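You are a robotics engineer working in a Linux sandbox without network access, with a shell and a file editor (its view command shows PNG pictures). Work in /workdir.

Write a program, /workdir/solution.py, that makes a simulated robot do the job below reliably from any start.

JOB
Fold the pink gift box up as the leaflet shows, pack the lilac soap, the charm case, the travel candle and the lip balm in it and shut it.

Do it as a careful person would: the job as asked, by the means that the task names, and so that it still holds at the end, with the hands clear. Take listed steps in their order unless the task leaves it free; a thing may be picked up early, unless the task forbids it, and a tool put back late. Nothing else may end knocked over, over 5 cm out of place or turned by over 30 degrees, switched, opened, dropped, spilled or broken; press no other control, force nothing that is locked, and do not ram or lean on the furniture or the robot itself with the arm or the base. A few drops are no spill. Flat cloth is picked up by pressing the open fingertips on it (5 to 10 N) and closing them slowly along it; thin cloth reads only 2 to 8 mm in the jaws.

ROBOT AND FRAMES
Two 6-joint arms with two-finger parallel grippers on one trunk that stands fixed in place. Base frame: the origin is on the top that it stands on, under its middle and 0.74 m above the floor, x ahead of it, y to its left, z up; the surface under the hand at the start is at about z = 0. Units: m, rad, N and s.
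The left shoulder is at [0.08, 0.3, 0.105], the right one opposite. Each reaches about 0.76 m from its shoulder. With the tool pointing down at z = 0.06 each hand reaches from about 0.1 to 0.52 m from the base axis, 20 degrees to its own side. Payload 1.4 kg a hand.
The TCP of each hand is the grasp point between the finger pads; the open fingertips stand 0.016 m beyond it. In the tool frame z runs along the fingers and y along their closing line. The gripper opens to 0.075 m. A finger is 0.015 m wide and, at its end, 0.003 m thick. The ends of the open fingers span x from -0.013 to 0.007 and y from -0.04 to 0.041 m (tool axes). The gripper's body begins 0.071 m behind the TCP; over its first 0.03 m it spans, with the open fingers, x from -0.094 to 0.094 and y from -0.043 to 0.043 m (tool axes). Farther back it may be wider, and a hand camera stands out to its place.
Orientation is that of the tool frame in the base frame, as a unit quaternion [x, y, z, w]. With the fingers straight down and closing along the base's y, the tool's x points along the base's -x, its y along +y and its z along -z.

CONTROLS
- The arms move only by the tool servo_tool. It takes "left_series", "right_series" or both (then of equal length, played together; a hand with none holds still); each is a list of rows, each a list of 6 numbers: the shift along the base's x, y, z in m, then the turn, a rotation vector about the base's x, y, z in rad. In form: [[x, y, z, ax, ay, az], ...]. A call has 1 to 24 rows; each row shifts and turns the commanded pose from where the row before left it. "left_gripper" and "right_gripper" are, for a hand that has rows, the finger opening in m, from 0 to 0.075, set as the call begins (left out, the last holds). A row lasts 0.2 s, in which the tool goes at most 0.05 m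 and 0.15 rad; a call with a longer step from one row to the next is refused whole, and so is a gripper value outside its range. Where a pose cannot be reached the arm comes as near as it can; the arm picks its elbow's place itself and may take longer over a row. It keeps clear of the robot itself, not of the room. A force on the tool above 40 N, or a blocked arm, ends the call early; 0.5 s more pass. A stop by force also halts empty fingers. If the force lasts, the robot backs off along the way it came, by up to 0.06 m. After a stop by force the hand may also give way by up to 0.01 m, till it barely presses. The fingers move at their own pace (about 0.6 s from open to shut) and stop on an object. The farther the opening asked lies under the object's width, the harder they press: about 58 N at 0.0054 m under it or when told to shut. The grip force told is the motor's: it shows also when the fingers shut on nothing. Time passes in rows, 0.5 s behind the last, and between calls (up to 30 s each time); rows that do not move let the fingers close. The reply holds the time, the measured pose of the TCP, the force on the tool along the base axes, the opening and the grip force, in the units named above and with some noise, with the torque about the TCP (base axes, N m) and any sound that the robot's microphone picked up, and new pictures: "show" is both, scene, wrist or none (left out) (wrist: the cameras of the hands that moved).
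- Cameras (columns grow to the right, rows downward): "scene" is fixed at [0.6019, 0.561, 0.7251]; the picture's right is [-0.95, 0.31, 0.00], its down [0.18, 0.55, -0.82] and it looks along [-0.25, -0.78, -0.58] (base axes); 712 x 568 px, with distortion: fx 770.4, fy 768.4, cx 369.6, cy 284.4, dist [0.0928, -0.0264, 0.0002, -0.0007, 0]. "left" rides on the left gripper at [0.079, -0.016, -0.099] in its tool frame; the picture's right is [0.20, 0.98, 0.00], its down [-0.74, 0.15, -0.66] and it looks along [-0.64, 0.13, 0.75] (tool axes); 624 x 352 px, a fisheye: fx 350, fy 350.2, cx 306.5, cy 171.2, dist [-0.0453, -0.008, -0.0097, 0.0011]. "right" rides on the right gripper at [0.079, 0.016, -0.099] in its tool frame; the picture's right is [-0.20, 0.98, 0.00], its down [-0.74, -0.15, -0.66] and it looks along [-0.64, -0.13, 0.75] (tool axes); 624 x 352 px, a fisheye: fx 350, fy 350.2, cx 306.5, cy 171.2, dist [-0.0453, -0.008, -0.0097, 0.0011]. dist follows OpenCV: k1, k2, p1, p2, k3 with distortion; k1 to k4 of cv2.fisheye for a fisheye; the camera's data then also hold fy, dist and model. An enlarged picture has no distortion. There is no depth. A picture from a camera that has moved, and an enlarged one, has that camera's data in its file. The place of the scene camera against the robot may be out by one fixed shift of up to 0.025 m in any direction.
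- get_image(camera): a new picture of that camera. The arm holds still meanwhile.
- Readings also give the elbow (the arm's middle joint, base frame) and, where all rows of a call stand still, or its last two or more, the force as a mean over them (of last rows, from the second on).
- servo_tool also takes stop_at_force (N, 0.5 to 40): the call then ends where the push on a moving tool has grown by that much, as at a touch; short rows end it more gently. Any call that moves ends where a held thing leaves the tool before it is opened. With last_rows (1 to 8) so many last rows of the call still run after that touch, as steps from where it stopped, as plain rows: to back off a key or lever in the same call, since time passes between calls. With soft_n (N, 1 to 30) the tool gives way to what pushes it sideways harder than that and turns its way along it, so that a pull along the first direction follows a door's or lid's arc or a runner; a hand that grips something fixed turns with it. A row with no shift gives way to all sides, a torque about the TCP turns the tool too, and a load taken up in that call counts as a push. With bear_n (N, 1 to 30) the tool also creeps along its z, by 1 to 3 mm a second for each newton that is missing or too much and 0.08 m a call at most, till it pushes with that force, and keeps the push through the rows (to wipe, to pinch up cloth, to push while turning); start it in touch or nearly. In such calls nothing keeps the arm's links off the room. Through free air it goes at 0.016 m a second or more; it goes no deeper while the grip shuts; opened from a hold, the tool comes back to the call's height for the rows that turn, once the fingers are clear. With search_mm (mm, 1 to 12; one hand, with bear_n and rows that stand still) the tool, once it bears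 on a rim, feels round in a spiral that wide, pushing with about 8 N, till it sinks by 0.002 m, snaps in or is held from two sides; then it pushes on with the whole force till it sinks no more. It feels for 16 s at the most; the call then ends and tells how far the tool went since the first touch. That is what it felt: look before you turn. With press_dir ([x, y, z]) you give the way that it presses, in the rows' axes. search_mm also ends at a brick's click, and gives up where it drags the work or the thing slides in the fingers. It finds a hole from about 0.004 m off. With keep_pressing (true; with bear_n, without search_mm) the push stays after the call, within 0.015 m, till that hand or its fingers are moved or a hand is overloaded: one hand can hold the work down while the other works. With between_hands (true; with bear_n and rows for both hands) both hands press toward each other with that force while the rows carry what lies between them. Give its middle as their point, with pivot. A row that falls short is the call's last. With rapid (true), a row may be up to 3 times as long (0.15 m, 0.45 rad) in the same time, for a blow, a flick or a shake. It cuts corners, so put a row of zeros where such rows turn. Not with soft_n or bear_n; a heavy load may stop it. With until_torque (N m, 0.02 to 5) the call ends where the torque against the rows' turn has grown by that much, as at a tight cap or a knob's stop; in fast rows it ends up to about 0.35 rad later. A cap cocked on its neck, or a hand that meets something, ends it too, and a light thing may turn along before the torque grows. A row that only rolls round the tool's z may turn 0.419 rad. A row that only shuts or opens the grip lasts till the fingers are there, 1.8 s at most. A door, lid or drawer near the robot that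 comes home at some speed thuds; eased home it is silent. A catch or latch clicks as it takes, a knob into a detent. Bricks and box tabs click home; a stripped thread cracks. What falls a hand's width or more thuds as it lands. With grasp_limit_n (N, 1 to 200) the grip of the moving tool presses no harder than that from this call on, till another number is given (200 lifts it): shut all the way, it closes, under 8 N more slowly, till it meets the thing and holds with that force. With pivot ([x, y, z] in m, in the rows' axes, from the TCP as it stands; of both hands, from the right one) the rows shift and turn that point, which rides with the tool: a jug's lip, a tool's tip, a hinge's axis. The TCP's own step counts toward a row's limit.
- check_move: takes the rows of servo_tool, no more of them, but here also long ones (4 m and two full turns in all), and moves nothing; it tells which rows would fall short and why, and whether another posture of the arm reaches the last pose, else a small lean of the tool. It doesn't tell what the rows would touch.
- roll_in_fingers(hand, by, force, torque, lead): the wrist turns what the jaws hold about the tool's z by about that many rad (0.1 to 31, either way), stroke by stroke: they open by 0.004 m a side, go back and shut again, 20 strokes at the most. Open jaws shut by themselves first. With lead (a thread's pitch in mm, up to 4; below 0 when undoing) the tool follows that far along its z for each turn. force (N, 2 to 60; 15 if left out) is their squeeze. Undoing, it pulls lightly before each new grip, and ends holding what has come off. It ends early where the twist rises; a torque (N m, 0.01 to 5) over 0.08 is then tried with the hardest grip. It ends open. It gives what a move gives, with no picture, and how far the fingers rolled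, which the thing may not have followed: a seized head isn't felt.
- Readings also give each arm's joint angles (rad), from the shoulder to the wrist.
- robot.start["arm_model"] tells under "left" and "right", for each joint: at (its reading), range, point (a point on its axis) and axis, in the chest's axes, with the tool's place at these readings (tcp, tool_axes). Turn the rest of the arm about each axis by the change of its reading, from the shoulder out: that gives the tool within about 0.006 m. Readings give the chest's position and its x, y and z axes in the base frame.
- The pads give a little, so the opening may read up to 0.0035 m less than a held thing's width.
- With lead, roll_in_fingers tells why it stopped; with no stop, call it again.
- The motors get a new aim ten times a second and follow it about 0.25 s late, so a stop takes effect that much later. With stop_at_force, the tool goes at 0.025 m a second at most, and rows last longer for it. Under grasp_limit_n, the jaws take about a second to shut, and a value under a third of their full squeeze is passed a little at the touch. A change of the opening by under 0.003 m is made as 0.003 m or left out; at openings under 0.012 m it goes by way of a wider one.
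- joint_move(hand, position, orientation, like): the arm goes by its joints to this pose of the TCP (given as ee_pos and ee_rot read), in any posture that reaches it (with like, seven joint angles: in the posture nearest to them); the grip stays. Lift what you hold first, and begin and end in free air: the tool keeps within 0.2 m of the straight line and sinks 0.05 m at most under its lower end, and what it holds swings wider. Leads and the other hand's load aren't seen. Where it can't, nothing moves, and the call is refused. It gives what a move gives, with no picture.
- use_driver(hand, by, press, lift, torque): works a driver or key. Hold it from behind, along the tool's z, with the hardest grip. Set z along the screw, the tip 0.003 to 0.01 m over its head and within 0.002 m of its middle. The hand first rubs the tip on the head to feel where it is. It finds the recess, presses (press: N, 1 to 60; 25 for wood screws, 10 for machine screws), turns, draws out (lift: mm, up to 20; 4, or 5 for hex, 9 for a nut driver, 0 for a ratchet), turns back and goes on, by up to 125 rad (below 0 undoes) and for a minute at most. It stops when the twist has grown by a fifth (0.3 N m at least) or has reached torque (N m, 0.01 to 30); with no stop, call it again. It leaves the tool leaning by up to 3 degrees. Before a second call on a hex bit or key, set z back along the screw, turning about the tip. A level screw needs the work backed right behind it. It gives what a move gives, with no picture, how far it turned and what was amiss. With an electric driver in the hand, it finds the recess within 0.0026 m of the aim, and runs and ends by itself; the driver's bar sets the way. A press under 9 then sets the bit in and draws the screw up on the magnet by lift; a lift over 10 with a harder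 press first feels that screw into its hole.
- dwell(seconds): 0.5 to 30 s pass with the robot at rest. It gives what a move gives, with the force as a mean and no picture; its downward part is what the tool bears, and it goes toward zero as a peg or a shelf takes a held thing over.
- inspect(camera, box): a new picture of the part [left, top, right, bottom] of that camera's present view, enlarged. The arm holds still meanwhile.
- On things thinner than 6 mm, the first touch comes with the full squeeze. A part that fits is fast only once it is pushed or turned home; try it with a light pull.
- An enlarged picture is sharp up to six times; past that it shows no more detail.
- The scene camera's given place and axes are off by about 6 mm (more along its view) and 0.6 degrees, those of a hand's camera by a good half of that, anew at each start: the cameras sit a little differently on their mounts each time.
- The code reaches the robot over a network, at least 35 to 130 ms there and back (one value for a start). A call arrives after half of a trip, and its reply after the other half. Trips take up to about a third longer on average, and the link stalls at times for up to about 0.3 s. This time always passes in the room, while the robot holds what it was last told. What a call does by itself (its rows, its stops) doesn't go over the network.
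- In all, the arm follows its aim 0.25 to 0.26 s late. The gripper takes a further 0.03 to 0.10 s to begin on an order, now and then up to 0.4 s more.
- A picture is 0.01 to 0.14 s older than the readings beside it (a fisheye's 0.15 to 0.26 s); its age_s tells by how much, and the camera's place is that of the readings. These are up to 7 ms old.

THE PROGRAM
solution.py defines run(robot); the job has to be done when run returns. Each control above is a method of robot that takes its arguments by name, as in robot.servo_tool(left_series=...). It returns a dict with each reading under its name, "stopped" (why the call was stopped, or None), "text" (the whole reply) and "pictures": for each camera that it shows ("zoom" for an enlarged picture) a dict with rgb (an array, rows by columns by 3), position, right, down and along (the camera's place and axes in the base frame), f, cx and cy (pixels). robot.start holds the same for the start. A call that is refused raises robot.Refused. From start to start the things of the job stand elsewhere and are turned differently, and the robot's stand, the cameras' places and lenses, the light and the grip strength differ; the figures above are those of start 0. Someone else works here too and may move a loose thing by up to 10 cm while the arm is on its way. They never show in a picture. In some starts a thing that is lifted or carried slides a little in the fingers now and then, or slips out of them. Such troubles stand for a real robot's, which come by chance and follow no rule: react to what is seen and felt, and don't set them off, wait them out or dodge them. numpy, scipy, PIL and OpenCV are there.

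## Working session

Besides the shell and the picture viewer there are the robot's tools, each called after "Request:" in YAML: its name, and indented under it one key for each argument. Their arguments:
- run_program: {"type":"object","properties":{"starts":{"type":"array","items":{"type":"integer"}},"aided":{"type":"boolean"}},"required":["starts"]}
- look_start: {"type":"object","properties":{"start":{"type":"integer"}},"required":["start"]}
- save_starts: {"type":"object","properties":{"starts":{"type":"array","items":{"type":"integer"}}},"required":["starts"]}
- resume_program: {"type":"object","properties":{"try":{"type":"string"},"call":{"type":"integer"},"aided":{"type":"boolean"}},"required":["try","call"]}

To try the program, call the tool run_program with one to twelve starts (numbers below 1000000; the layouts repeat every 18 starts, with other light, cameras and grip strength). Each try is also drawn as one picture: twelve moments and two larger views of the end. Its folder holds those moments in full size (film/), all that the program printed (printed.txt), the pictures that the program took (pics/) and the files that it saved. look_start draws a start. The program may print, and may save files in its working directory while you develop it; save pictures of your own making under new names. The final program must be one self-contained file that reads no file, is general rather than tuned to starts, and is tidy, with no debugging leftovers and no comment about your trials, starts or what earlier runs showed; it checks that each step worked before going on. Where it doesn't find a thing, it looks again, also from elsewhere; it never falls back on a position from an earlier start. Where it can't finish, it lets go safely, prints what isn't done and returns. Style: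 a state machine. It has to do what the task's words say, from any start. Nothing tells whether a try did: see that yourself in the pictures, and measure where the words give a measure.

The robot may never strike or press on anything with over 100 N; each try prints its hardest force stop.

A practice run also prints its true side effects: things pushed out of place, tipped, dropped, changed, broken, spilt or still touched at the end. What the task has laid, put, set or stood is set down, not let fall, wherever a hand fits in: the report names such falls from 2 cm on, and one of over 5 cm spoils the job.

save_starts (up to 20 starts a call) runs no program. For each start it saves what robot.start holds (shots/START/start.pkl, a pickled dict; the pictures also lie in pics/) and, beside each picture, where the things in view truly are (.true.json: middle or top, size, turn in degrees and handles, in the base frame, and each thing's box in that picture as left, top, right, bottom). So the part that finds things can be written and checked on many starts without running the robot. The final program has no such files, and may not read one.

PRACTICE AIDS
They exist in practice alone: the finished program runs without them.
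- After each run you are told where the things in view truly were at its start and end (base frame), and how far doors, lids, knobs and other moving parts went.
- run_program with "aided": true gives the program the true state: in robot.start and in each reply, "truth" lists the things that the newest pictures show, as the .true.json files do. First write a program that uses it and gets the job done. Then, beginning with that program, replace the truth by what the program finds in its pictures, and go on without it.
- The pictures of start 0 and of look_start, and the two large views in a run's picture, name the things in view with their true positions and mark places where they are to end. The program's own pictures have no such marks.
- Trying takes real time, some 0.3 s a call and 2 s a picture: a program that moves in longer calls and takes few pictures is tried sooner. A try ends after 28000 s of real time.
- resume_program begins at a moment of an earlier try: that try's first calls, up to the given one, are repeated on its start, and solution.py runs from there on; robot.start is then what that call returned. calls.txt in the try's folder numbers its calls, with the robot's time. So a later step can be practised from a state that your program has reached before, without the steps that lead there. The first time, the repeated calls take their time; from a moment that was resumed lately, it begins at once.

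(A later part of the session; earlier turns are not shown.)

Request:
run_program:
  starts: [120,121,122,123,124,125,126,127,128,129]
  aided: false

```text
start 120: the program ran to its end; ended at 934 s after 559 calls; force stops 0; side effects: none; picture: runs/086_start120/film.png
truly, at the start (base frame, m): pink gift box middle [0.247, 0.28, 0.002], turned 116.0 degrees; lilac soap middle [0.115, 0.023, 0.013], turned -32.0 degrees; pink gift box inside top [0.245, 0.279, 0.003], turned 116.0 degrees; charm case middle [0.334, 0.114, 0.015], turned 118.0 degrees; travel candle middle [0.37, 0.557, 0.014], turned -149.0 degrees; lip balm middle [0.104, 0.553, 0.012], turned -48.0 degrees; pink gift box inner wall middle [0.37, 0.341, 0.002], turned to 0.0 degrees (shut 90.0, open 0.0); pink gift box wall top middle [0.348, 0.33, 0.002], turned to -0.0 degrees (shut 90.0, open 0.0); pink gift box front wall middle [0.326, 0.319, 0.002], turned to -0.0 degrees (shut 90.0, open 0.0); pink gift box left front ear middle [0.378, 0.219, 0.002], turned to -0.0 degrees (shut 90.0, open 0.0); pink gift box left side middle [0.297, 0.179, 0.002], turned to 0.0 degrees (shut 90.0, open 0.0); pink gift box right front ear middle [0.278, 0.421, 0.002], turned to -0.0 degrees (shut 90.0, open 0.0); pink gift box right side middle [0.197, 0.381, 0.002], turned to 0.0 degrees (shut 90.0, open 0.0); pink gift box back wall middle [0.168, 0.241, 0.002], turned to -0.0 degrees (shut 90.0, open 0.0); pink gift box left back ear middle [0.219, 0.14, 0.002], turned to 0.0 degrees (shut 90.0, open 0.0); pink gift box right back ear middle [0.118, 0.342, 0.002], turned to 0.0 degrees (shut 90.0, open 0.0)
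truly, at the end (base frame, m): pink gift box inside top [0.288, 0.091, 0.003], turned -175.0 degrees; pink gift box lid middle [0.288, 0.085, 0.044], turned to 93.5 degrees (shut 90.0, open 0.0); pink gift box wall top middle [0.282, 0.156, 0.045], turned to 89.5 degrees (shut 90.0, open 0.0); pink gift box left lid wing middle [0.375, 0.096, 0.028], turned to 88.0 degrees (shut 90.0, open 0.0); pink gift box lid flap middle [0.282, 0.148, 0.026], turned to 84.3 degrees (shut 90.0, open 0.0); pink gift box back wall middle [0.294, 0.025, 0.023], turned to 87.0 degrees (shut 90.0, open 0.0); pink gift box left side middle [0.379, 0.101, 0.023], turned to 89.2 degrees (shut 90.0, open 0.0); pink gift box inner wall middle [0.282, 0.152, 0.023], turned to 91.1 degrees (shut 90.0, open 0.0); pink gift box front wall middle [0.281, 0.159, 0.023], turned to 89.4 degrees (shut 90.0, open 0.0); pink gift box right side middle [0.196, 0.084, 0.023], turned to 89.2 degrees (shut 90.0, open 0.0)
truly, parts that move: pink gift box inner wall turns from 90 (shut) to 0 (open) degrees: 0 at the start, 0 to 111.5 on the way, 91.1 at the end; pink gift box wall top turns from 90 (shut) to 0 (open) degrees: -0 at the start, -0 to 98.5 on the way, 89.5 at the end; pink gift box front wall turns from 90 (shut) to 0 (open) degrees: -0 at the start, -0.3 to 91.5 on the way, 89.4 at the end; pink gift box left front ear turns from 90 (shut) to 0 (open) degrees: -0 at the start, -1.3 to 161 on the way, 89.5 at the end; pink gift box left side turns from 90 (shut) to 0 (open) degrees: 0 at the start, 0 to 136.2 on the way, 89.2 at the end; pink gift box right front ear turns from 90 (shut) to 0 (open) degrees: -0 at the start, -1.4 to 132.2 on the way, 89.5 at the end; pink gift box right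 side turns from 90 (shut) to 0 (open) degrees: 0 at the start, 0 to 136.2 on the way, 89.2 at the end; pink gift box back wall turns from 90 (shut) to 0 (open) degrees: -0 at the start, -1.2 to 90.6 on the way, 87 at the end

start 121: the program ran to its end; ended at 940 s after 550 calls; force stops 0; side effects: none; picture: runs/086_start121/film.png
truly, at the start (base frame, m): pink gift box middle [0.268, -0.167, 0.002], turned 103.0 degrees; lilac soap middle [0.27, -0.5, 0.013], turned 25.0 degrees; pink gift box inside top [0.267, -0.167, 0.003], turned 103.0 degrees; charm case middle [0.163, -0.427, 0.015], turned 30.0 degrees; travel candle middle [0.173, 0.002, 0.014], turned -116.0 degrees; lip balm middle [0.331, 0.038, 0.012], turned -29.0 degrees; pink gift box left lid wing middle [0.122, -0.307, 0.002], turned to 0.0 degrees (shut 90.0, open 0.0); pink gift box left back ear middle [0.209, -0.297, 0.002], turned to 0.0 degrees (shut 90.0, open 0.0); pink gift box right front ear middle [0.33, -0.036, 0.002], turned to -0.0 degrees (shut 90.0, open 0.0); pink gift box left side middle [0.294, -0.277, 0.002], turned to 0.0 degrees (shut 90.0, open 0.0); pink gift box right side middle [0.243, -0.056, 0.002], turned to 0.0 degrees (shut 90.0, open 0.0); pink gift box left front ear middle [0.382, -0.256, 0.002], turned to -0.0 degrees (shut 90.0, open 0.0); pink gift box inner wall middle [0.402, -0.135, 0.002], turned to 0.0 degrees (shut 90.0, open 0.0); pink gift box lid middle [0.102, -0.206, 0.002], turned to -0.0 degrees (shut 90.0, open 0.0)
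truly, at the end (base frame, m): pink gift box middle [0.268, 0.079, 0.002], turned -175.0 degrees; pink gift box inside top [0.268, 0.077, 0.003], turned -175.0 degrees; pink gift box lid middle [0.269, 0.071, 0.044], turned to 93.2 degrees (shut 90.0, open 0.0); pink gift box wall top middle [0.262, 0.142, 0.045], turned to 85.2 degrees (shut 90.0, open 0.0); pink gift box left lid wing middle [0.356, 0.082, 0.028], turned to 87.3 degrees (shut 90.0, open 0.0); pink gift box left side middle [0.36, 0.087, 0.023], turned to 89.1 degrees (shut 90.0, open 0.0); pink gift box lid flap middle [0.263, 0.134, 0.027], turned to 84.7 degrees (shut 90.0, open 0.0); pink gift box inner wall middle [0.262, 0.139, 0.024], turned to 95.3 degrees (shut 90.0, open 0.0); pink gift box front wall middle [0.262, 0.145, 0.023], turned to 89.4 degrees (shut 90.0, open 0.0); pink gift box back wall middle [0.275, 0.011, 0.023], turned to 87.0 degrees (shut 90.0, open 0.0); pink gift box right side middle [0.177, 0.07, 0.023], turned to 89.1 degrees (shut 90.0, open 0.0)
truly, parts that move: pink gift box left lid wing turns from 90 (shut) to 0 (open) degrees: 0 at the start, 0 to 172 on the way, 87.3 at the end; pink gift box left back ear turns from 90 (shut) to 0 (open) degrees: 0 at the start, -1.3 to 167 on the way, 89.3 at the end; pink gift box right front ear turns from 90 (shut) to 0 (open) degrees: -0 at the start, -1.6 to 133 on the way, 89.5 at the end; pink gift box left side turns from 90 (shut) to 0 (open) degrees: 0 at the start, 0 to 135.7 on the way, 89.1 at the end; pink gift box right side turns from 90 (shut) to 0 (open) degrees: 0 at the start, 0 to 136.3 on the way, 89.1 at the end; pink gift box left front ear turns from 90 (shut) to 0 (open) degrees: -0 at the start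, -1.4 to 155 on the way, 89.5 at the end; pink gift box inner wall turns from 90 (shut) to 0 (open) degrees: 0 at the start, 0 to 112.3 on the way, 95.3 at the end; pink gift box lid turns from 90 (shut) to 0 (open) degrees: -0 at the start, -0.7 to 93.2 on the way, 93.2 at the end

start 122: the program ran to its end; ended at 944 s after 569 calls; force stops 0; side effects: none; picture: runs/086_start122/film.png
truly, at the start (base frame, m): pink gift box middle [0.262, -0.3, 0.002], turned 105.0 degrees; lilac soap middle [0.201, -0.644, 0.013], turned 139.0 degrees; pink gift box inside top [0.26, -0.3, 0.003], turned 105.0 degrees; charm case middle [0.029, -0.485, 0.015], turned -70.0 degrees; travel candle middle [0.14, -0.048, 0.014], turned 41.0 degrees; lip balm middle [0.35, -0.102, 0.012], turned 13.0 degrees; pink gift box inner wall middle [0.395, -0.264, 0.002], turned to 0.0 degrees (shut 90.0, open 0.0); pink gift box wall top middle [0.371, -0.271, 0.002], turned to -0.0 degrees (shut 90.0, open 0.0); pink gift box front wall middle [0.347, -0.277, 0.002], turned to -0.0 degrees (shut 90.0, open 0.0); pink gift box left front ear middle [0.378, -0.386, 0.002], turned to -0.0 degrees (shut 90.0, open 0.0); pink gift box right front ear middle [0.32, -0.167, 0.002], turned to -0.0 degrees (shut 90.0, open 0.0); pink gift box left side middle [0.291, -0.409, 0.002], turned to 0.0 degrees (shut 90.0, open 0.0); pink gift box right side middle [0.232, -0.191, 0.002], turned to 0.0 degrees (shut 90.0, open 0.0); pink gift box back wall middle [0.176, -0.323, 0.002], turned to -0.0 degrees (shut 90.0, open 0.0); pink gift box left back ear middle [0.206, -0.432, 0.002], turned to 0.0 degrees (shut 90.0, open 0.0); pink gift box right back ear middle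 [0.148, -0.214, 0.002], turned to 0.0 degrees (shut 90.0, open 0.0)
truly, at the end (base frame, m): pink gift box inside top [0.273, 0.089, 0.003], turned -177.0 degrees; pink gift box lid middle [0.273, 0.083, 0.044], turned to 93.1 degrees (shut 90.0, open 0.0); pink gift box wall top middle [0.27, 0.154, 0.045], turned to 87.3 degrees (shut 90.0, open 0.0); pink gift box left side middle [0.364, 0.095, 0.023], turned to 89.1 degrees (shut 90.0, open 0.0); pink gift box lid flap middle [0.27, 0.146, 0.027], turned to 84.7 degrees (shut 90.0, open 0.0); pink gift box back wall middle [0.276, 0.023, 0.023], turned to 87.0 degrees (shut 90.0, open 0.0); pink gift box inner wall middle [0.27, 0.151, 0.024], turned to 93.3 degrees (shut 90.0, open 0.0); pink gift box front wall middle [0.269, 0.157, 0.023], turned to 89.4 degrees (shut 90.0, open 0.0); pink gift box right side middle [0.181, 0.086, 0.023], turned to 89.1 degrees (shut 90.0, open 0.0)
truly, parts that move: pink gift box inner wall turns from 90 (shut) to 0 (open) degrees: 0 at the start, -0.1 to 111.5 on the way, 93.3 at the end; pink gift box wall top turns from 90 (shut) to 0 (open) degrees: -0 at the start, -0.1 to 90.1 on the way, 87.3 at the end; pink gift box front wall turns from 90 (shut) to 0 (open) degrees: -0 at the start, -0.3 to 90.7 on the way, 89.4 at the end; pink gift box left front ear turns from 90 (shut) to 0 (open) degrees: -0 at the start, -0.7 to 153.9 on the way, 89.5 at the end; pink gift box right front ear turns from 90 (shut) to 0 (open) degrees: -0 at the start, -1.3 to 130.3 on the way, 89.5 at the end; pink gift box left side turns from 90 (shut) to 0 (open) degrees: 0 at the start, 0 to 135.1 on the way, 89.1 at the end; pink gift box right side turns from 90 (shut) to 0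 (open) degrees: 0 at the start, 0 to 136.3 on the way, 89.1 at the end; pink gift box back wall turns from 90 (shut) to 0 (open) degrees: -0 at the start, -1.3 to 90.6 on the way, 87 at the end

start 123: the program ran to its end; ended at 52 s after 37 calls; force stops 0; side effects: none; picture: runs/086_start123/film.png
truly, at the start (base frame, m): pink gift box middle [0.198, 0.074, 0.002], turned 91.0 degrees; lilac soap middle [0.235, -0.197, 0.013], turned -100.0 degrees; pink gift box inside top [0.197, 0.074, 0.003], turned 91.0 degrees; charm case middle [0.198, -0.108, 0.015], turned -169.0 degrees; travel candle middle [0.369, 0.265, 0.014], turned 104.0 degrees; lip balm middle [0.21, 0.448, 0.012], turned -155.0 degrees; pink gift box right front ear middle [0.286, 0.189, 0.002], turned to -0.0 degrees (shut 90.0, open 0.0); pink gift box inner wall middle [0.336, 0.078, 0.002], turned to 0.0 degrees (shut 90.0, open 0.0); pink gift box right side middle [0.196, 0.187, 0.002], turned to 0.0 degrees (shut 90.0, open 0.0); pink gift box wall top middle [0.311, 0.077, 0.002], turned to -0.0 degrees (shut 90.0, open 0.0); pink gift box front wall middle [0.287, 0.076, 0.002], turned to -0.0 degrees (shut 90.0, open 0.0); pink gift box left front ear middle [0.291, -0.036, 0.002], turned to -0.0 degrees (shut 90.0, open 0.0); pink gift box right back ear middle [0.108, 0.185, 0.002], turned to 0.0 degrees (shut 90.0, open 0.0); pink gift box left side middle [0.201, -0.039, 0.002], turned to 0.0 degrees (shut 90.0, open 0.0); pink gift box back wall middle [0.11, 0.072, 0.002], turned to -0.0 degrees (shut 90.0, open 0.0); pink gift box left back ear middle [0.113, -0.041, 0.002], turned to 0.0 degrees (shut 90.0, open 0.0)
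truly, at the end (base frame, m): pink gift box middle [0.198, 0.074, 0.002], turned 91.0 degrees; pink gift box inside top [0.197, 0.074, 0.003], turned 91.0 degrees; charm case middle [0.198, -0.108, 0.015], turned -169.0 degrees; travel candle middle [0.369, 0.265, 0.014], turned 104.0 degrees; lip balm middle [0.21, 0.448, 0.012], turned -155.0 degrees; pink gift box left side middle [0.201, -0.039, 0.002], turned to 0.0 degrees (shut 90.0, open 0.0); pink gift box left back ear middle [0.113, -0.041, 0.002], turned to 0.0 degrees (shut 90.0, open 0.0); pink gift box left front ear middle [0.291, -0.036, 0.002], turned to -0.0 degrees (shut 90.0, open 0.0); pink gift box left lid wing middle [0.027, -0.033, 0.002], turned to 0.0 degrees (shut 90.0, open 0.0); pink gift box back wall middle [0.11, 0.072, 0.002], turned to -0.0 degrees (shut 90.0, open 0.0); pink gift box front wall middle [0.287, 0.076, 0.002], turned to -0.0 degrees (shut 90.0, open 0.0); pink gift box wall top middle [0.311, 0.077, 0.002], turned to -0.0 degrees (shut 90.0, open 0.0); pink gift box lid middle [0.027, 0.07, 0.002], turned to -0.0 degrees (shut 90.0, open 0.0); pink gift box inner wall middle [0.336, 0.078, 0.002], turned to 0.0 degrees (shut 90.0, open 0.0); pink gift box lid flap middle [-0.051, 0.068, 0.002], turned to 0.0 degrees (shut 90.0, open 0.0); pink gift box right side middle [0.196, 0.187, 0.002], turned to 0.0 degrees (shut 90.0, open 0.0)
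truly, parts that move: pink gift box right front ear turns from 90 (shut) to 0 (open) degrees: -0 at the start, -0 to -0 on the way, -0 at the end; pink gift box inner wall turns from 90 (shut) to 0 (open) degrees: 0 at the start, 0 to 0 on the way, 0 at the end; pink gift box right side turns from 90 (shut) to 0 (open) degrees: 0 at the start, 0 to 0 on the way, 0 at the end; pink gift box wall top turns from 90 (shut) to 0 (open) degrees: -0 at the start, -0 to -0 on the way, -0 at the end; pink gift box front wall turns from 90 (shut) to 0 (open) degrees: -0 at the start, -0 to -0 on the way, -0 at the end; pink gift box left front ear turns from 90 (shut) to 0 (open) degrees: -0 at the start, -0 to -0 on the way, -0 at the end; pink gift box right back ear turns from 90 (shut) to 0 (open) degrees: 0 at the start, 0 to 0 on the way, 0 at the end; pink gift box left side turns from 90 (shut) to 0 (open) degrees: 0 at the start, 0 to 0 on the way, 0 at the end
Not done: the box is not shut. Stopped at 'clear table' (an arm fell short of its path). Gifts not packed: lilac soap, charm case, travel candle, lip balm.

start 124: the program ran to its end; ended at 1059 s after 646 calls; force stops 0; side effects: none; picture: runs/086_start124/film.png
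truly, at the start (base frame, m): pink gift box middle [0.178, 0.081, 0.002], turned -94.0 degrees; lilac soap middle [0.14, -0.135, 0.013], turned -19.0 degrees; pink gift box inside top [0.18, 0.081, 0.003], turned -94.0 degrees; charm case middle [0.292, -0.111, 0.015], turned 151.0 degrees; travel candle middle [0.274, 0.423, 0.014], turned 93.0 degrees; lip balm middle [0.162, 0.417, 0.012], turned 13.0 degrees; pink gift box right lid wing middle [0.344, -0.035, 0.002], turned to 0.0 degrees (shut 90.0, open 0.0); pink gift box right back ear middle [0.257, -0.039, 0.002], turned to 0.0 degrees (shut 90.0, open 0.0); pink gift box right side middle [0.17, -0.032, 0.002], turned to 0.0 degrees (shut 90.0, open 0.0); pink gift box lid flap middle [0.427, 0.062, 0.002], turned to -0.0 degrees (shut 90.0, open 0.0); pink gift box lid middle [0.349, 0.068, 0.002], turned to -0.0 degrees (shut 90.0, open 0.0); pink gift box back wall middle [0.266, 0.074, 0.002], turned to -0.0 degrees (shut 90.0, open 0.0); pink gift box right front ear middle [0.08, -0.025, 0.002], turned to -0.0 degrees (shut 90.0, open 0.0)
truly, at the end (base frame, m): pink gift box inside top [0.27, 0.086, 0.003], turned -176.0 degrees; pink gift box lid middle [0.271, 0.081, 0.044], turned to 93.2 degrees (shut 90.0, open 0.0); pink gift box wall top middle [0.266, 0.151, 0.045], turned to 85.8 degrees (shut 90.0, open 0.0); pink gift box left lid wing middle [0.358, 0.09, 0.028], turned to 88.4 degrees (shut 90.0, open 0.0); pink gift box lid flap middle [0.266, 0.144, 0.027], turned to 84.7 degrees (shut 90.0, open 0.0); pink gift box left side middle [0.362, 0.095, 0.023], turned to 89.1 degrees (shut 90.0, open 0.0); pink gift box back wall middle [0.275, 0.021, 0.023], turned to 87.0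 degrees (shut 90.0, open 0.0); pink gift box inner wall middle [0.266, 0.148, 0.024], turned to 94.8 degrees (shut 90.0, open 0.0); pink gift box front wall middle [0.265, 0.155, 0.023], turned to 89.4 degrees (shut 90.0, open 0.0); pink gift box right side middle [0.178, 0.081, 0.023], turned to 89.1 degrees (shut 90.0, open 0.0)
truly, parts that move: pink gift box right lid wing turns from 90 (shut) to 0 (open) degrees: 0 at the start, 0 to 172 on the way, 88.5 at the end; pink gift box right back ear turns from 90 (shut) to 0 (open) degrees: 0 at the start, -1.4 to 165.3 on the way, 89.3 at the end; pink gift box right side turns from 90 (shut) to 0 (open) degrees: 0 at the start, 0 to 136.1 on the way, 89.1 at the end; pink gift box lid flap turns from 90 (shut) to 0 (open) degrees: -0 at the start, -0 to 100.7 on the way, 84.7 at the end; pink gift box lid turns from 90 (shut) to 0 (open) degrees: -0 at the start, -0.6 to 93.2 on the way, 93.2 at the end; pink gift box back wall turns from 90 (shut) to 0 (open) degrees: -0 at the start, -1.4 to 90.6 on the way, 87 at the end; pink gift box right front ear turns from 90 (shut) to 0 (open) degrees: -0 at the start, -1.4 to 133.3 on the way, 89.5 at the end; pink gift box left back ear turns from 90 (shut) to 0 (open) degrees: 0 at the start, -1.3 to 163.1 on the way, 89.4 at the end

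start 125: the program ran to its end; ended at 966 s after 576 calls; force stops 0; side effects: none; picture: runs/086_start125/film.png
truly, at the start (base frame, m): pink gift box middle [0.227, -0.205, 0.002], turned 65.0 degrees; lilac soap middle [0.377, -0.372, 0.013], turned 162.0 degrees; pink gift box inside top [0.225, -0.204, 0.003], turned 65.0 degrees; charm case middle [0.239, -0.512, 0.015], turned 81.0 degrees; travel candle middle [0.271, 0.016, 0.014], turned -14.0 degrees; lip balm middle [0.378, -0.047, 0.012], turned 121.0 degrees; pink gift box inner wall middle [0.351, -0.264, 0.002], turned to 0.0 degrees (shut 90.0, open 0.0); pink gift box wall top middle [0.329, -0.254, 0.002], turned to -0.0 degrees (shut 90.0, open 0.0); pink gift box front wall middle [0.306, -0.243, 0.002], turned to -0.0 degrees (shut 90.0, open 0.0); pink gift box left front ear middle [0.259, -0.346, 0.002], turned to -0.0 degrees (shut 90.0, open 0.0); pink gift box right front ear middle [0.357, -0.142, 0.002], turned to -0.0 degrees (shut 90.0, open 0.0); pink gift box left side middle [0.178, -0.307, 0.002], turned to 0.0 degrees (shut 90.0, open 0.0); pink gift box right side middle [0.275, -0.103, 0.002], turned to 0.0 degrees (shut 90.0, open 0.0); pink gift box back wall middle [0.147, -0.167, 0.002], turned to -0.0 degrees (shut 90.0, open 0.0); pink gift box left back ear middle [0.099, -0.269, 0.002], turned to 0.0 degrees (shut 90.0, open 0.0); pink gift box right back ear middle [0.196, -0.065, 0.002], turned to 0.0 degrees (shut 90.0, open 0.0)
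truly, at the end (base frame, m): pink gift box inside top [0.278, 0.088, 0.003], turned -175.0 degrees; pink gift box lid middle [0.278, 0.083, 0.044], turned to 93.4 degrees (shut 90.0, open 0.0); pink gift box wall top middle [0.272, 0.153, 0.045], turned to 89.5 degrees (shut 90.0, open 0.0); pink gift box left lid wing middle [0.365, 0.094, 0.028], turned to 88.3 degrees (shut 90.0, open 0.0); pink gift box left side middle [0.369, 0.099, 0.023], turned to 89.2 degrees (shut 90.0, open 0.0); pink gift box back wall middle [0.284, 0.023, 0.023], turned to 87.0 degrees (shut 90.0, open 0.0); pink gift box lid flap middle [0.272, 0.146, 0.026], turned to 84.5 degrees (shut 90.0, open 0.0); pink gift box inner wall middle [0.272, 0.15, 0.023], turned to 91.1 degrees (shut 90.0, open 0.0); pink gift box front wall middle [0.271, 0.157, 0.023], turned to 89.4 degrees (shut 90.0, open 0.0); pink gift box right lid wing middle [0.191, 0.077, 0.028], turned to 88.1 degrees (shut 90.0, open 0.0); pink gift box right side middle [0.186, 0.081, 0.023], turned to 89.2 degrees (shut 90.0, open 0.0)
truly, parts that move: pink gift box inner wall turns from 90 (shut) to 0 (open) degrees: 0 at the start, 0 to 111.4 on the way, 91.1 at the end; pink gift box wall top turns from 90 (shut) to 0 (open) degrees: -0 at the start, -0 to 98.5 on the way, 89.5 at the end; pink gift box front wall turns from 90 (shut) to 0 (open) degrees: -0 at the start, -0.2 to 91.7 on the way, 89.4 at the end; pink gift box left front ear turns from 90 (shut) to 0 (open) degrees: -0 at the start, -1.4 to 164.6 on the way, 89.5 at the end; pink gift box right front ear turns from 90 (shut) to 0 (open) degrees: -0 at the start, -1.4 to 133.9 on the way, 89.5 at the end; pink gift box left side turns from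 90 (shut) to 0 (open) degrees: 0 at the start, 0 to 136 on the way, 89.2 at the end; pink gift box right side turns from 90 (shut) to 0 (open) degrees: 0 at the start, 0 to 136.8 on the way, 89.2 at the end; pink gift box back wall turns from 90 (shut) to 0 (open) degrees: -0 at the start, -1 to 90.6 on the way, 87 at the end

start 126: the program ran to its end; ended at 991 s after 582 calls; force stops 0; side effects: none; picture: runs/086_start126/film.png
truly, at the start (base frame, m): pink gift box middle [0.261, -0.298, 0.002], turned 85.0 degrees; lilac soap middle [0.399, -0.546, 0.013], turned 122.0 degrees; pink gift box inside top [0.26, -0.298, 0.003], turned 85.0 degrees; charm case middle [0.178, -0.55, 0.015], turned 152.0 degrees; lip balm middle [0.407, -0.005, 0.012], turned -84.0 degrees; pink gift box inner wall middle [0.399, -0.309, 0.002], turned to 0.0 degrees (shut 90.0, open 0.0); pink gift box wall top middle [0.374, -0.307, 0.002], turned to -0.0 degrees (shut 90.0, open 0.0); pink gift box front wall middle [0.349, -0.305, 0.002], turned to -0.0 degrees (shut 90.0, open 0.0); pink gift box right front ear middle [0.361, -0.193, 0.002], turned to -0.0 degrees (shut 90.0, open 0.0); pink gift box left front ear middle [0.342, -0.418, 0.002], turned to -0.0 degrees (shut 90.0, open 0.0); pink gift box right side middle [0.271, -0.185, 0.002], turned to 0.0 degrees (shut 90.0, open 0.0); pink gift box left side middle [0.252, -0.411, 0.002], turned to 0.0 degrees (shut 90.0, open 0.0); pink gift box back wall middle [0.173, -0.291, 0.002], turned to -0.0 degrees (shut 90.0, open 0.0); pink gift box right back ear middle [0.183, -0.178, 0.002], turned to 0.0 degrees (shut 90.0, open 0.0); pink gift box left back ear middle [0.165, -0.403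, 0.002], turned to 0.0 degrees (shut 90.0, open 0.0); pink gift box lid middle [0.091, -0.284, 0.002], turned to -0.0 degrees (shut 90.0, open 0.0)
truly, at the end (base frame, m): pink gift box middle [0.269, 0.09, 0.002], turned -176.0 degrees; pink gift box inside top [0.269, 0.088, 0.003], turned -176.0 degrees; pink gift box lid middle [0.27, 0.083, 0.045], turned to 93.0 degrees (shut 90.0, open 0.0); pink gift box wall top middle [0.265, 0.153, 0.045], turned to 82.4 degrees (shut 90.0, open 0.0); pink gift box left lid wing middle [0.357, 0.092, 0.029], turned to 88.6 degrees (shut 90.0, open 0.0); pink gift box left side middle [0.361, 0.096, 0.023], turned to 89.1 degrees (shut 90.0, open 0.0); pink gift box lid flap middle [0.265, 0.145, 0.027], turned to 85.7 degrees (shut 90.0, open 0.0); pink gift box back wall middle [0.274, 0.022, 0.023], turned to 87.0 degrees (shut 90.0, open 0.0); pink gift box inner wall middle [0.265, 0.15, 0.024], turned to 97.3 degrees (shut 90.0, open 0.0); pink gift box front wall middle [0.264, 0.157, 0.023], turned to 89.4 degrees (shut 90.0, open 0.0); pink gift box right side middle [0.177, 0.084, 0.023], turned to 89.1 degrees (shut 90.0, open 0.0)
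truly, parts that move: pink gift box inner wall turns from 90 (shut) to 0 (open) degrees: 0 at the start, 0 to 114.5 on the way, 97.3 at the end; pink gift box wall top turns from 90 (shut) to 0 (open) degrees: -0 at the start, -0 to 86 on the way, 82.4 at the end; pink gift box front wall turns from 90 (shut) to 0 (open) degrees: -0 at the start, -0.2 to 91.3 on the way, 89.4 at the end; pink gift box right front ear turns from 90 (shut) to 0 (open) degrees: -0 at the start, -1.3 to 132.5 on the way, 89.5 at the end; pink gift box left front ear turns from 90 (shut) to 0 (open) degrees: -0 at the start, -1.3 to 159.9 on the way, 89.5 at the end; pink gift box right side turns from 90 (shut) to 0 (open) degrees: 0 at the start, 0 to 136.4 on the way, 89.1 at the end; pink gift box left side turns from 90 (shut) to 0 (open) degrees: 0 at the start, 0 to 136.6 on the way, 89.1 at the end; pink gift box back wall turns from 90 (shut) to 0 (open) degrees: -0 at the start, -1.3 to 90.6 on the way, 87 at the end

start 127: the program ran to its end; ended at 734 s after 442 calls; force stops 0; side effects: none; picture: runs/086_start127/film.png
truly, at the start (base frame, m): pink gift box middle [0.237, -0.318, 0.002], turned 75.0 degrees; lilac soap middle [0.024, -0.542, 0.013], turned -10.0 degrees; pink gift box inside top [0.235, -0.318, 0.003], turned 75.0 degrees; charm case middle [0.254, -0.546, 0.015], turned 30.0 degrees; travel candle middle [0.159, -0.056, 0.014], turned -85.0 degrees; lip balm middle [0.258, -0.087, 0.012], turned -34.0 degrees; pink gift box inner wall middle [0.369, -0.354, 0.002], turned to 0.0 degrees (shut 90.0, open 0.0); pink gift box wall top middle [0.346, -0.348, 0.002], turned to -0.0 degrees (shut 90.0, open 0.0); pink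 gift box right front ear middle [0.353, -0.233, 0.002], turned to -0.0 degrees (shut 90.0, open 0.0); pink gift box front wall middle [0.322, -0.341, 0.002], turned to -0.0 degrees (shut 90.0, open 0.0); pink gift box right side middle [0.266, -0.209, 0.002], turned to 0.0 degrees (shut 90.0, open 0.0); pink gift box left front ear middle [0.294, -0.451, 0.002], turned to -0.0 degrees (shut 90.0, open 0.0); pink gift box left side middle [0.207, -0.427, 0.002], turned to 0.0 degrees (shut 90.0, open 0.0); pink gift box right back ear middle [0.182, -0.186, 0.002], turned to 0.0 degrees (shut 90.0, open 0.0); pink gift box back wall middle [0.151, -0.295, 0.002], turned to -0.0 degrees (shut 90.0, open 0.0); pink gift box left back ear middle [0.122, -0.404, 0.002], turned to 0.0 degrees (shut 90.0, open 0.0)
truly, at the end (base frame, m): pink gift box middle [0.267, 0.076, 0.002], turned -177.0 degrees; lilac soap middle [-0.022, -0.586, 0.013], turned -11.0 degrees; pink gift box inside top [0.267, 0.075, 0.003], turned -177.0 degrees; charm case middle [0.254, -0.546, 0.015], turned 30.0 degrees; travel candle middle [0.155, -0.574, 0.014], turned 110.0 degrees; lip balm middle [0.23, -0.648, 0.012], turned -140.0 degrees; pink gift box lid flap middle [0.279, -0.156, 0.069], turned to 43.1 degrees (shut 90.0, open 0.0); pink gift box left lid wing middle [0.362, -0.083, 0.05], turned to 93.5 degrees (shut 90.0, open 0.0); pink gift box wall top middle [0.264, 0.14, 0.045], turned to 88.1 degrees (shut 90.0, open 0.0); pink gift box lid middle [0.276, -0.09, 0.034], turned to -0.3 degrees (shut 90.0, open 0.0); pink gift box right lid wing middle [0.19, -0.092, 0.05], turned to 93.5 degrees (shut 90.0, open 0.0); pink gift box left side middle [0.359, 0.081, 0.023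], turned to 89.1 degrees (shut 90.0, open 0.0); pink gift box inner wall middle [0.264, 0.136, 0.024], turned to 91.0 degrees (shut 90.0, open 0.0); pink gift box left back ear middle [0.338, 0.015, 0.023], turned to 86.7 degrees (shut 90.0, open 0.0); pink gift box front wall middle [0.264, 0.143, 0.023], turned to 89.3 degrees (shut 90.0, open 0.0); pink gift box back wall middle [0.272, -0.011, 0.008], turned to 18.5 degrees (shut 90.0, open 0.0)
truly, parts that move: pink gift box inner wall turns from 90 (shut) to 0 (open) degrees: 0 at the start, 0 to 113.1 on the way, 91 at the end; pink gift box wall top turns from 90 (shut) to 0 (open) degrees: -0 at the start, -0 to 89.9 on the way, 88.1 at the end; pink gift box right front ear turns from 90 (shut) to 0 (open) degrees: -0 at the start, -1.4 to 131.8 on the way, 89.5 at the end; pink gift box front wall turns from 90 (shut) to 0 (open) degrees: -0 at the start, -0.3 to 90.7 on the way, 89.3 at the end; pink gift box right side turns from 90 (shut) to 0 (open) degrees: 0 at the start, 0 to 136.1 on the way, 89 at the end; pink gift box left front ear turns from 90 (shut) to 0 (open) degrees: -0 at the start, -1 to 155.3 on the way, 89.5 at the end; pink gift box left side turns from 90 (shut) to 0 (open) degrees: 0 at the start, 0 to 135.4 on the way, 89.1 at the end; pink gift box right back ear turns from 90 (shut) to 0 (open) degrees: 0 at the start, -1.4 to 164.5 on the way, 85.2 at the end
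Not done: the box is not shut. Stopped at 'pack' (there is no place to put the lilac soap aside). Gifts not packed: lilac soap, charm case, travel candle, lip balm.

start 128: the program ran to its end; ended at 1225 s after 759 calls; force stops 0; side effects: none; picture: runs/086_start128/film.png
truly, at the start (base frame, m): pink gift box middle [0.262, 0.269, 0.002], turned -110.0 degrees; lilac soap middle [0.514, 0.425, 0.013], turned -10.0 degrees; pink gift box inside top [0.263, 0.269, 0.003], turned -110.0 degrees; charm case middle [0.47, 0.541, 0.015], turned 48.0 degrees; travel candle middle [0.183, 0.087, 0.014], turned 58.0 degrees; lip balm middle [0.131, 0.042, 0.012], turned -72.0 degrees; pink gift box left front ear middle [0.214, 0.406, 0.002], turned to -0.0 degrees (shut 90.0, open 0.0); leaflet middle [0.5, -0.023, 0.133], turned -141.0 degrees; pink gift box left side middle [0.299, 0.376, 0.002], turned to 0.0 degrees (shut 90.0, open 0.0); pink gift box inner wall middle [0.132, 0.315, 0.002], turned to 0.0 degrees (shut 90.0, open 0.0); pink gift box wall top middle [0.155, 0.307, 0.002], turned to -0.0 degrees (shut 90.0, open 0.0); pink gift box front wall middle [0.178, 0.299, 0.002], turned to -0.0 degrees (shut 90.0, open 0.0); pink gift box left back ear middle [0.382, 0.346, 0.002], turned to 0.0 degrees (shut 90.0, open 0.0); pink gift box right lid wing middle [0.391, 0.114, 0.002], turned to 0.0 degrees (shut 90.0, open 0.0); pink gift box right front ear middle [0.139, 0.193, 0.002], turned to -0.0 degrees (shut 90.0, open 0.0); pink gift box back wall middle [0.345, 0.24, 0.002], turned to -0.0 degrees (shut 90.0, open 0.0)
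truly, at the end (base frame, m): pink gift box middle [0.236, 0.074, 0.002], turned -30.0 degrees; pink gift box inside top [0.237, 0.075, 0.003], turned -30.0 degrees; pink gift box lid middle [0.239, 0.08, 0.044], turned to 93.1 degrees (shut 90.0, open 0.0); pink gift box left lid wing middle [0.162, 0.121, 0.028], turned to 89.1 degrees (shut 90.0, open 0.0); pink gift box left side middle [0.156, 0.119, 0.023], turned to 89.1 degrees (shut 90.0, open 0.0); pink gift box back wall middle [0.269, 0.133, 0.023], turned to 87.0 degrees (shut 90.0, open 0.0); pink gift box wall top middle [0.205, 0.019, 0.045], turned to 82.4 degrees (shut 90.0, open 0.0); pink gift box lid flap middle [0.208, 0.026, 0.027], turned to 84.8 degrees (shut 90.0, open 0.0); pink gift box inner wall middle [0.206, 0.022, 0.024], turned to 98.1 degrees (shut 90.0, open 0.0); pink gift box front wall middle [0.203, 0.016, 0.023], turned to 89.5 degrees (shut 90.0, open 0.0); pink gift box right side middle [0.316, 0.029, 0.023], turned to 89.7 degrees (shut 90.0, open 0.0); leaflet middle [0.495, -0.021, 0.133], turned -143.0 degrees
truly, parts that move: pink gift box left front ear turns from 90 (shut) to 0 (open) degrees: -0 at the start, -1.3 to 133.1 on the way, 89.5 at the end; pink gift box left side turns from 90 (shut) to 0 (open) degrees: 0 at the start, 0 to 136.5 on the way, 89.1 at the end; pink gift box inner wall turns from 90 (shut) to 0 (open) degrees: 0 at the start, -2.4 to 114.5 on the way, 98.1 at the end; pink gift box wall top turns from 90 (shut) to 0 (open) degrees: -0 at the start, -1.5 to 83.7 on the way, 82.4 at the end; pink gift box front wall turns from 90 (shut) to 0 (open) degrees: -0 at the start, -0 to 90.7 on the way, 89.5 at the end; pink gift box left back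 ear turns from 90 (shut) to 0 (open) degrees: 0 at the start, -1.3 to 165.8 on the way, 89.4 at the end; pink gift box right lid wing turns from 90 (shut) to 0 (open) degrees: 0 at the start, 0 to 172 on the way, 89.3 at the end; pink gift box right front ear turns from 90 (shut) to 0 (open) degrees: -0 at the start, -1.8 to 153.2 on the way, 89.5 at the end

start 129: the program ran to its end; ended at 1003 s after 579 calls; force stops 0; side effects: none; picture: runs/086_start129/film.png
truly, at the start (base frame, m): pink gift box middle [0.201, 0.117, 0.002], turned 85.0 degrees; lilac soap middle [0.158, -0.16, 0.013], turned 19.0 degrees; pink gift box inside top [0.199, 0.117, 0.003], turned 85.0 degrees; charm case middle [0.272, -0.081, 0.015], turned 136.0 degrees; travel candle middle [0.207, 0.445, 0.014], turned -177.0 degrees; lip balm middle [0.307, 0.373, 0.012], turned 30.0 degrees; pink gift box right front ear middle [0.301, 0.221, 0.002], turned to -0.0 degrees (shut 90.0, open 0.0); pink gift box right side middle [0.211, 0.229, 0.002], turned to 0.0 degrees (shut 90.0, open 0.0); pink gift box inner wall middle [0.338, 0.104, 0.002], turned to 0.0 degrees (shut 90.0, open 0.0); pink gift box wall top middle [0.313, 0.106, 0.002], turned to -0.0 degrees (shut 90.0, open 0.0); pink gift box front wall middle [0.289, 0.109, 0.002], turned to -0.0 degrees (shut 90.0, open 0.0); pink gift box right back ear middle [0.124, 0.237, 0.002], turned to 0.0 degrees (shut 90.0, open 0.0); pink gift box left front ear middle [0.281, -0.004, 0.002], turned to -0.0 degrees (shut 90.0, open 0.0); pink gift box back wall middle [0.113, 0.125, 0.002], turned to -0.0 degrees (shut 90.0, open 0.0); pink gift box left side middle [0.191, 0.004, 0.002], turned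 to 0.0 degrees (shut 90.0, open 0.0); pink gift box right lid wing middle [0.037, 0.235, 0.002], turned to 0.0 degrees (shut 90.0, open 0.0)
truly, at the end (base frame, m): pink gift box middle [0.283, 0.081, 0.002], turned -176.0 degrees; pink gift box inside top [0.283, 0.079, 0.003], turned -176.0 degrees; pink gift box lid middle [0.284, 0.074, 0.044], turned to 93.1 degrees (shut 90.0, open 0.0); pink gift box wall top middle [0.279, 0.145, 0.045], turned to 83.1 degrees (shut 90.0, open 0.0); pink gift box left lid wing middle [0.371, 0.083, 0.028], turned to 88.5 degrees (shut 90.0, open 0.0); pink gift box lid flap middle [0.279, 0.137, 0.027], turned to 84.8 degrees (shut 90.0, open 0.0); pink gift box inner wall middle [0.279, 0.141, 0.024], turned to 97.4 degrees (shut 90.0, open 0.0); pink gift box left side middle [0.375, 0.088, 0.023], turned to 89.1 degrees (shut 90.0, open 0.0); pink gift box front wall middle [0.279, 0.148, 0.023], turned to 89.4 degrees (shut 90.0, open 0.0); pink gift box back wall middle [0.288, 0.014, 0.023], turned to 87.0 degrees (shut 90.0, open 0.0); pink gift box right side middle [0.192, 0.075, 0.023], turned to 89.1 degrees (shut 90.0, open 0.0)
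truly, parts that move: pink gift box right front ear turns from 90 (shut) to 0 (open) degrees: -0 at the start, -1.3 to 132.5 on the way, 89.5 at the end; pink gift box right side turns from 90 (shut) to 0 (open) degrees: 0 at the start, 0 to 136.1 on the way, 89.1 at the end; pink gift box inner wall turns from 90 (shut) to 0 (open) degrees: 0 at the start, 0 to 112.2 on the way, 97.4 at the end; pink gift box wall top turns from 90 (shut) to 0 (open) degrees: -0 at the start, -0 to 84.4 on the way, 83.1 at the end; pink gift box front wall turns from 90 (shut) to 0 (open) degrees: -0 at the start, -0.3 to 90.8 on the way, 89.4 at the end; pink gift box right back ear turns from 90 (shut) to 0 (open) degrees: 0 at the start, -1.4 to 164.7 on the way, 89.3 at the end; pink gift box left front ear turns from 90 (shut) to 0 (open) degrees: -0 at the start, -1.4 to 156.4 on the way, 89.5 at the end; pink gift box back wall turns from 90 (shut) to 0 (open) degrees: -0 at the start, -1.7 to 90.6 on the way, 87 at the end
```

```bash
cd /workdir; cat runs/086_start123/calls.txt | tr '\n' ';'; ls runs/086_start123/pics | grep png | tr '\n' ' '; tail -30 runs/086_start127/calls.txt | tr '\n' ';'
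```

```text
1 1.1 s dwell;2 3.1 s servo_tool;3 6.3 s servo_tool;4 6.4 s get_image;5 8.9 s get_image;6 11.0 s servo_tool;7 11.1 s get_image;8 13.2 s servo_tool;9 13.3 s get_image;10 15.1 s servo_tool;11 15.1 s get_image;12 19.1 s servo_tool;13 19.2 s get_image;14 21.4 s servo_tool;15 21.5 s get_image;16 23.6 s servo_tool;17 23.7 s get_image;18 25.4 s servo_tool;19 25.5 s get_image;20 29.4 s servo_tool;21 33.3 s servo_tool;22 37.1 s servo_tool;23 38.1 s servo_tool;24 39.0 s servo_tool;25 40.0 s servo_tool;26 41.0 s servo_tool;27 42.0 s servo_tool;28 43.0 s servo_tool;29 44.0 s servo_tool;30 45.0 s servo_tool;31 45.9 s servo_tool;32 46.9 s servo_tool;33 48.1 s servo_tool;34 49.2 s servo_tool;35 50.3 s servo_tool;36 51.3 s servo_tool;37 52.3 s servo_tool;000_left.png 000_right.png 000_scene.png 005_scene.png 006_left.png 008_left.png 011_left.png 013_left.png 016_right.png 018_right.png 020_right.png 023_right.png 413 695.5 s get_image;414 699.2 s servo_tool;415 700.4 s servo_tool;416 700.4 s get_image;417 700.5 s get_image;418 704.2 s servo_tool;419 705.4 s servo_tool;420 705.5 s get_image;421 705.5 s get_image;422 709.1 s servo_tool;423 710.3 s servo_tool;424 710.5 s get_image;425 710.5 s get_image;426 714.2 s servo_tool;427 715.4 s servo_tool;428 715.5 s get_image;429 715.5 s get_image;430 719.1 s servo_tool;431 720.3 s servo_tool;432 720.4 s get_image;433 720.5 s get_image;434 724.2 s servo_tool;435 725.4 s servo_tool;436 725.4 s get_image;437 725.5 s get_image;438 729.1 s servo_tool;439 730.3 s servo_tool;440 730.4 s get_image;441 730.5 s get_image;442 734.1 s servo_tool;
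```

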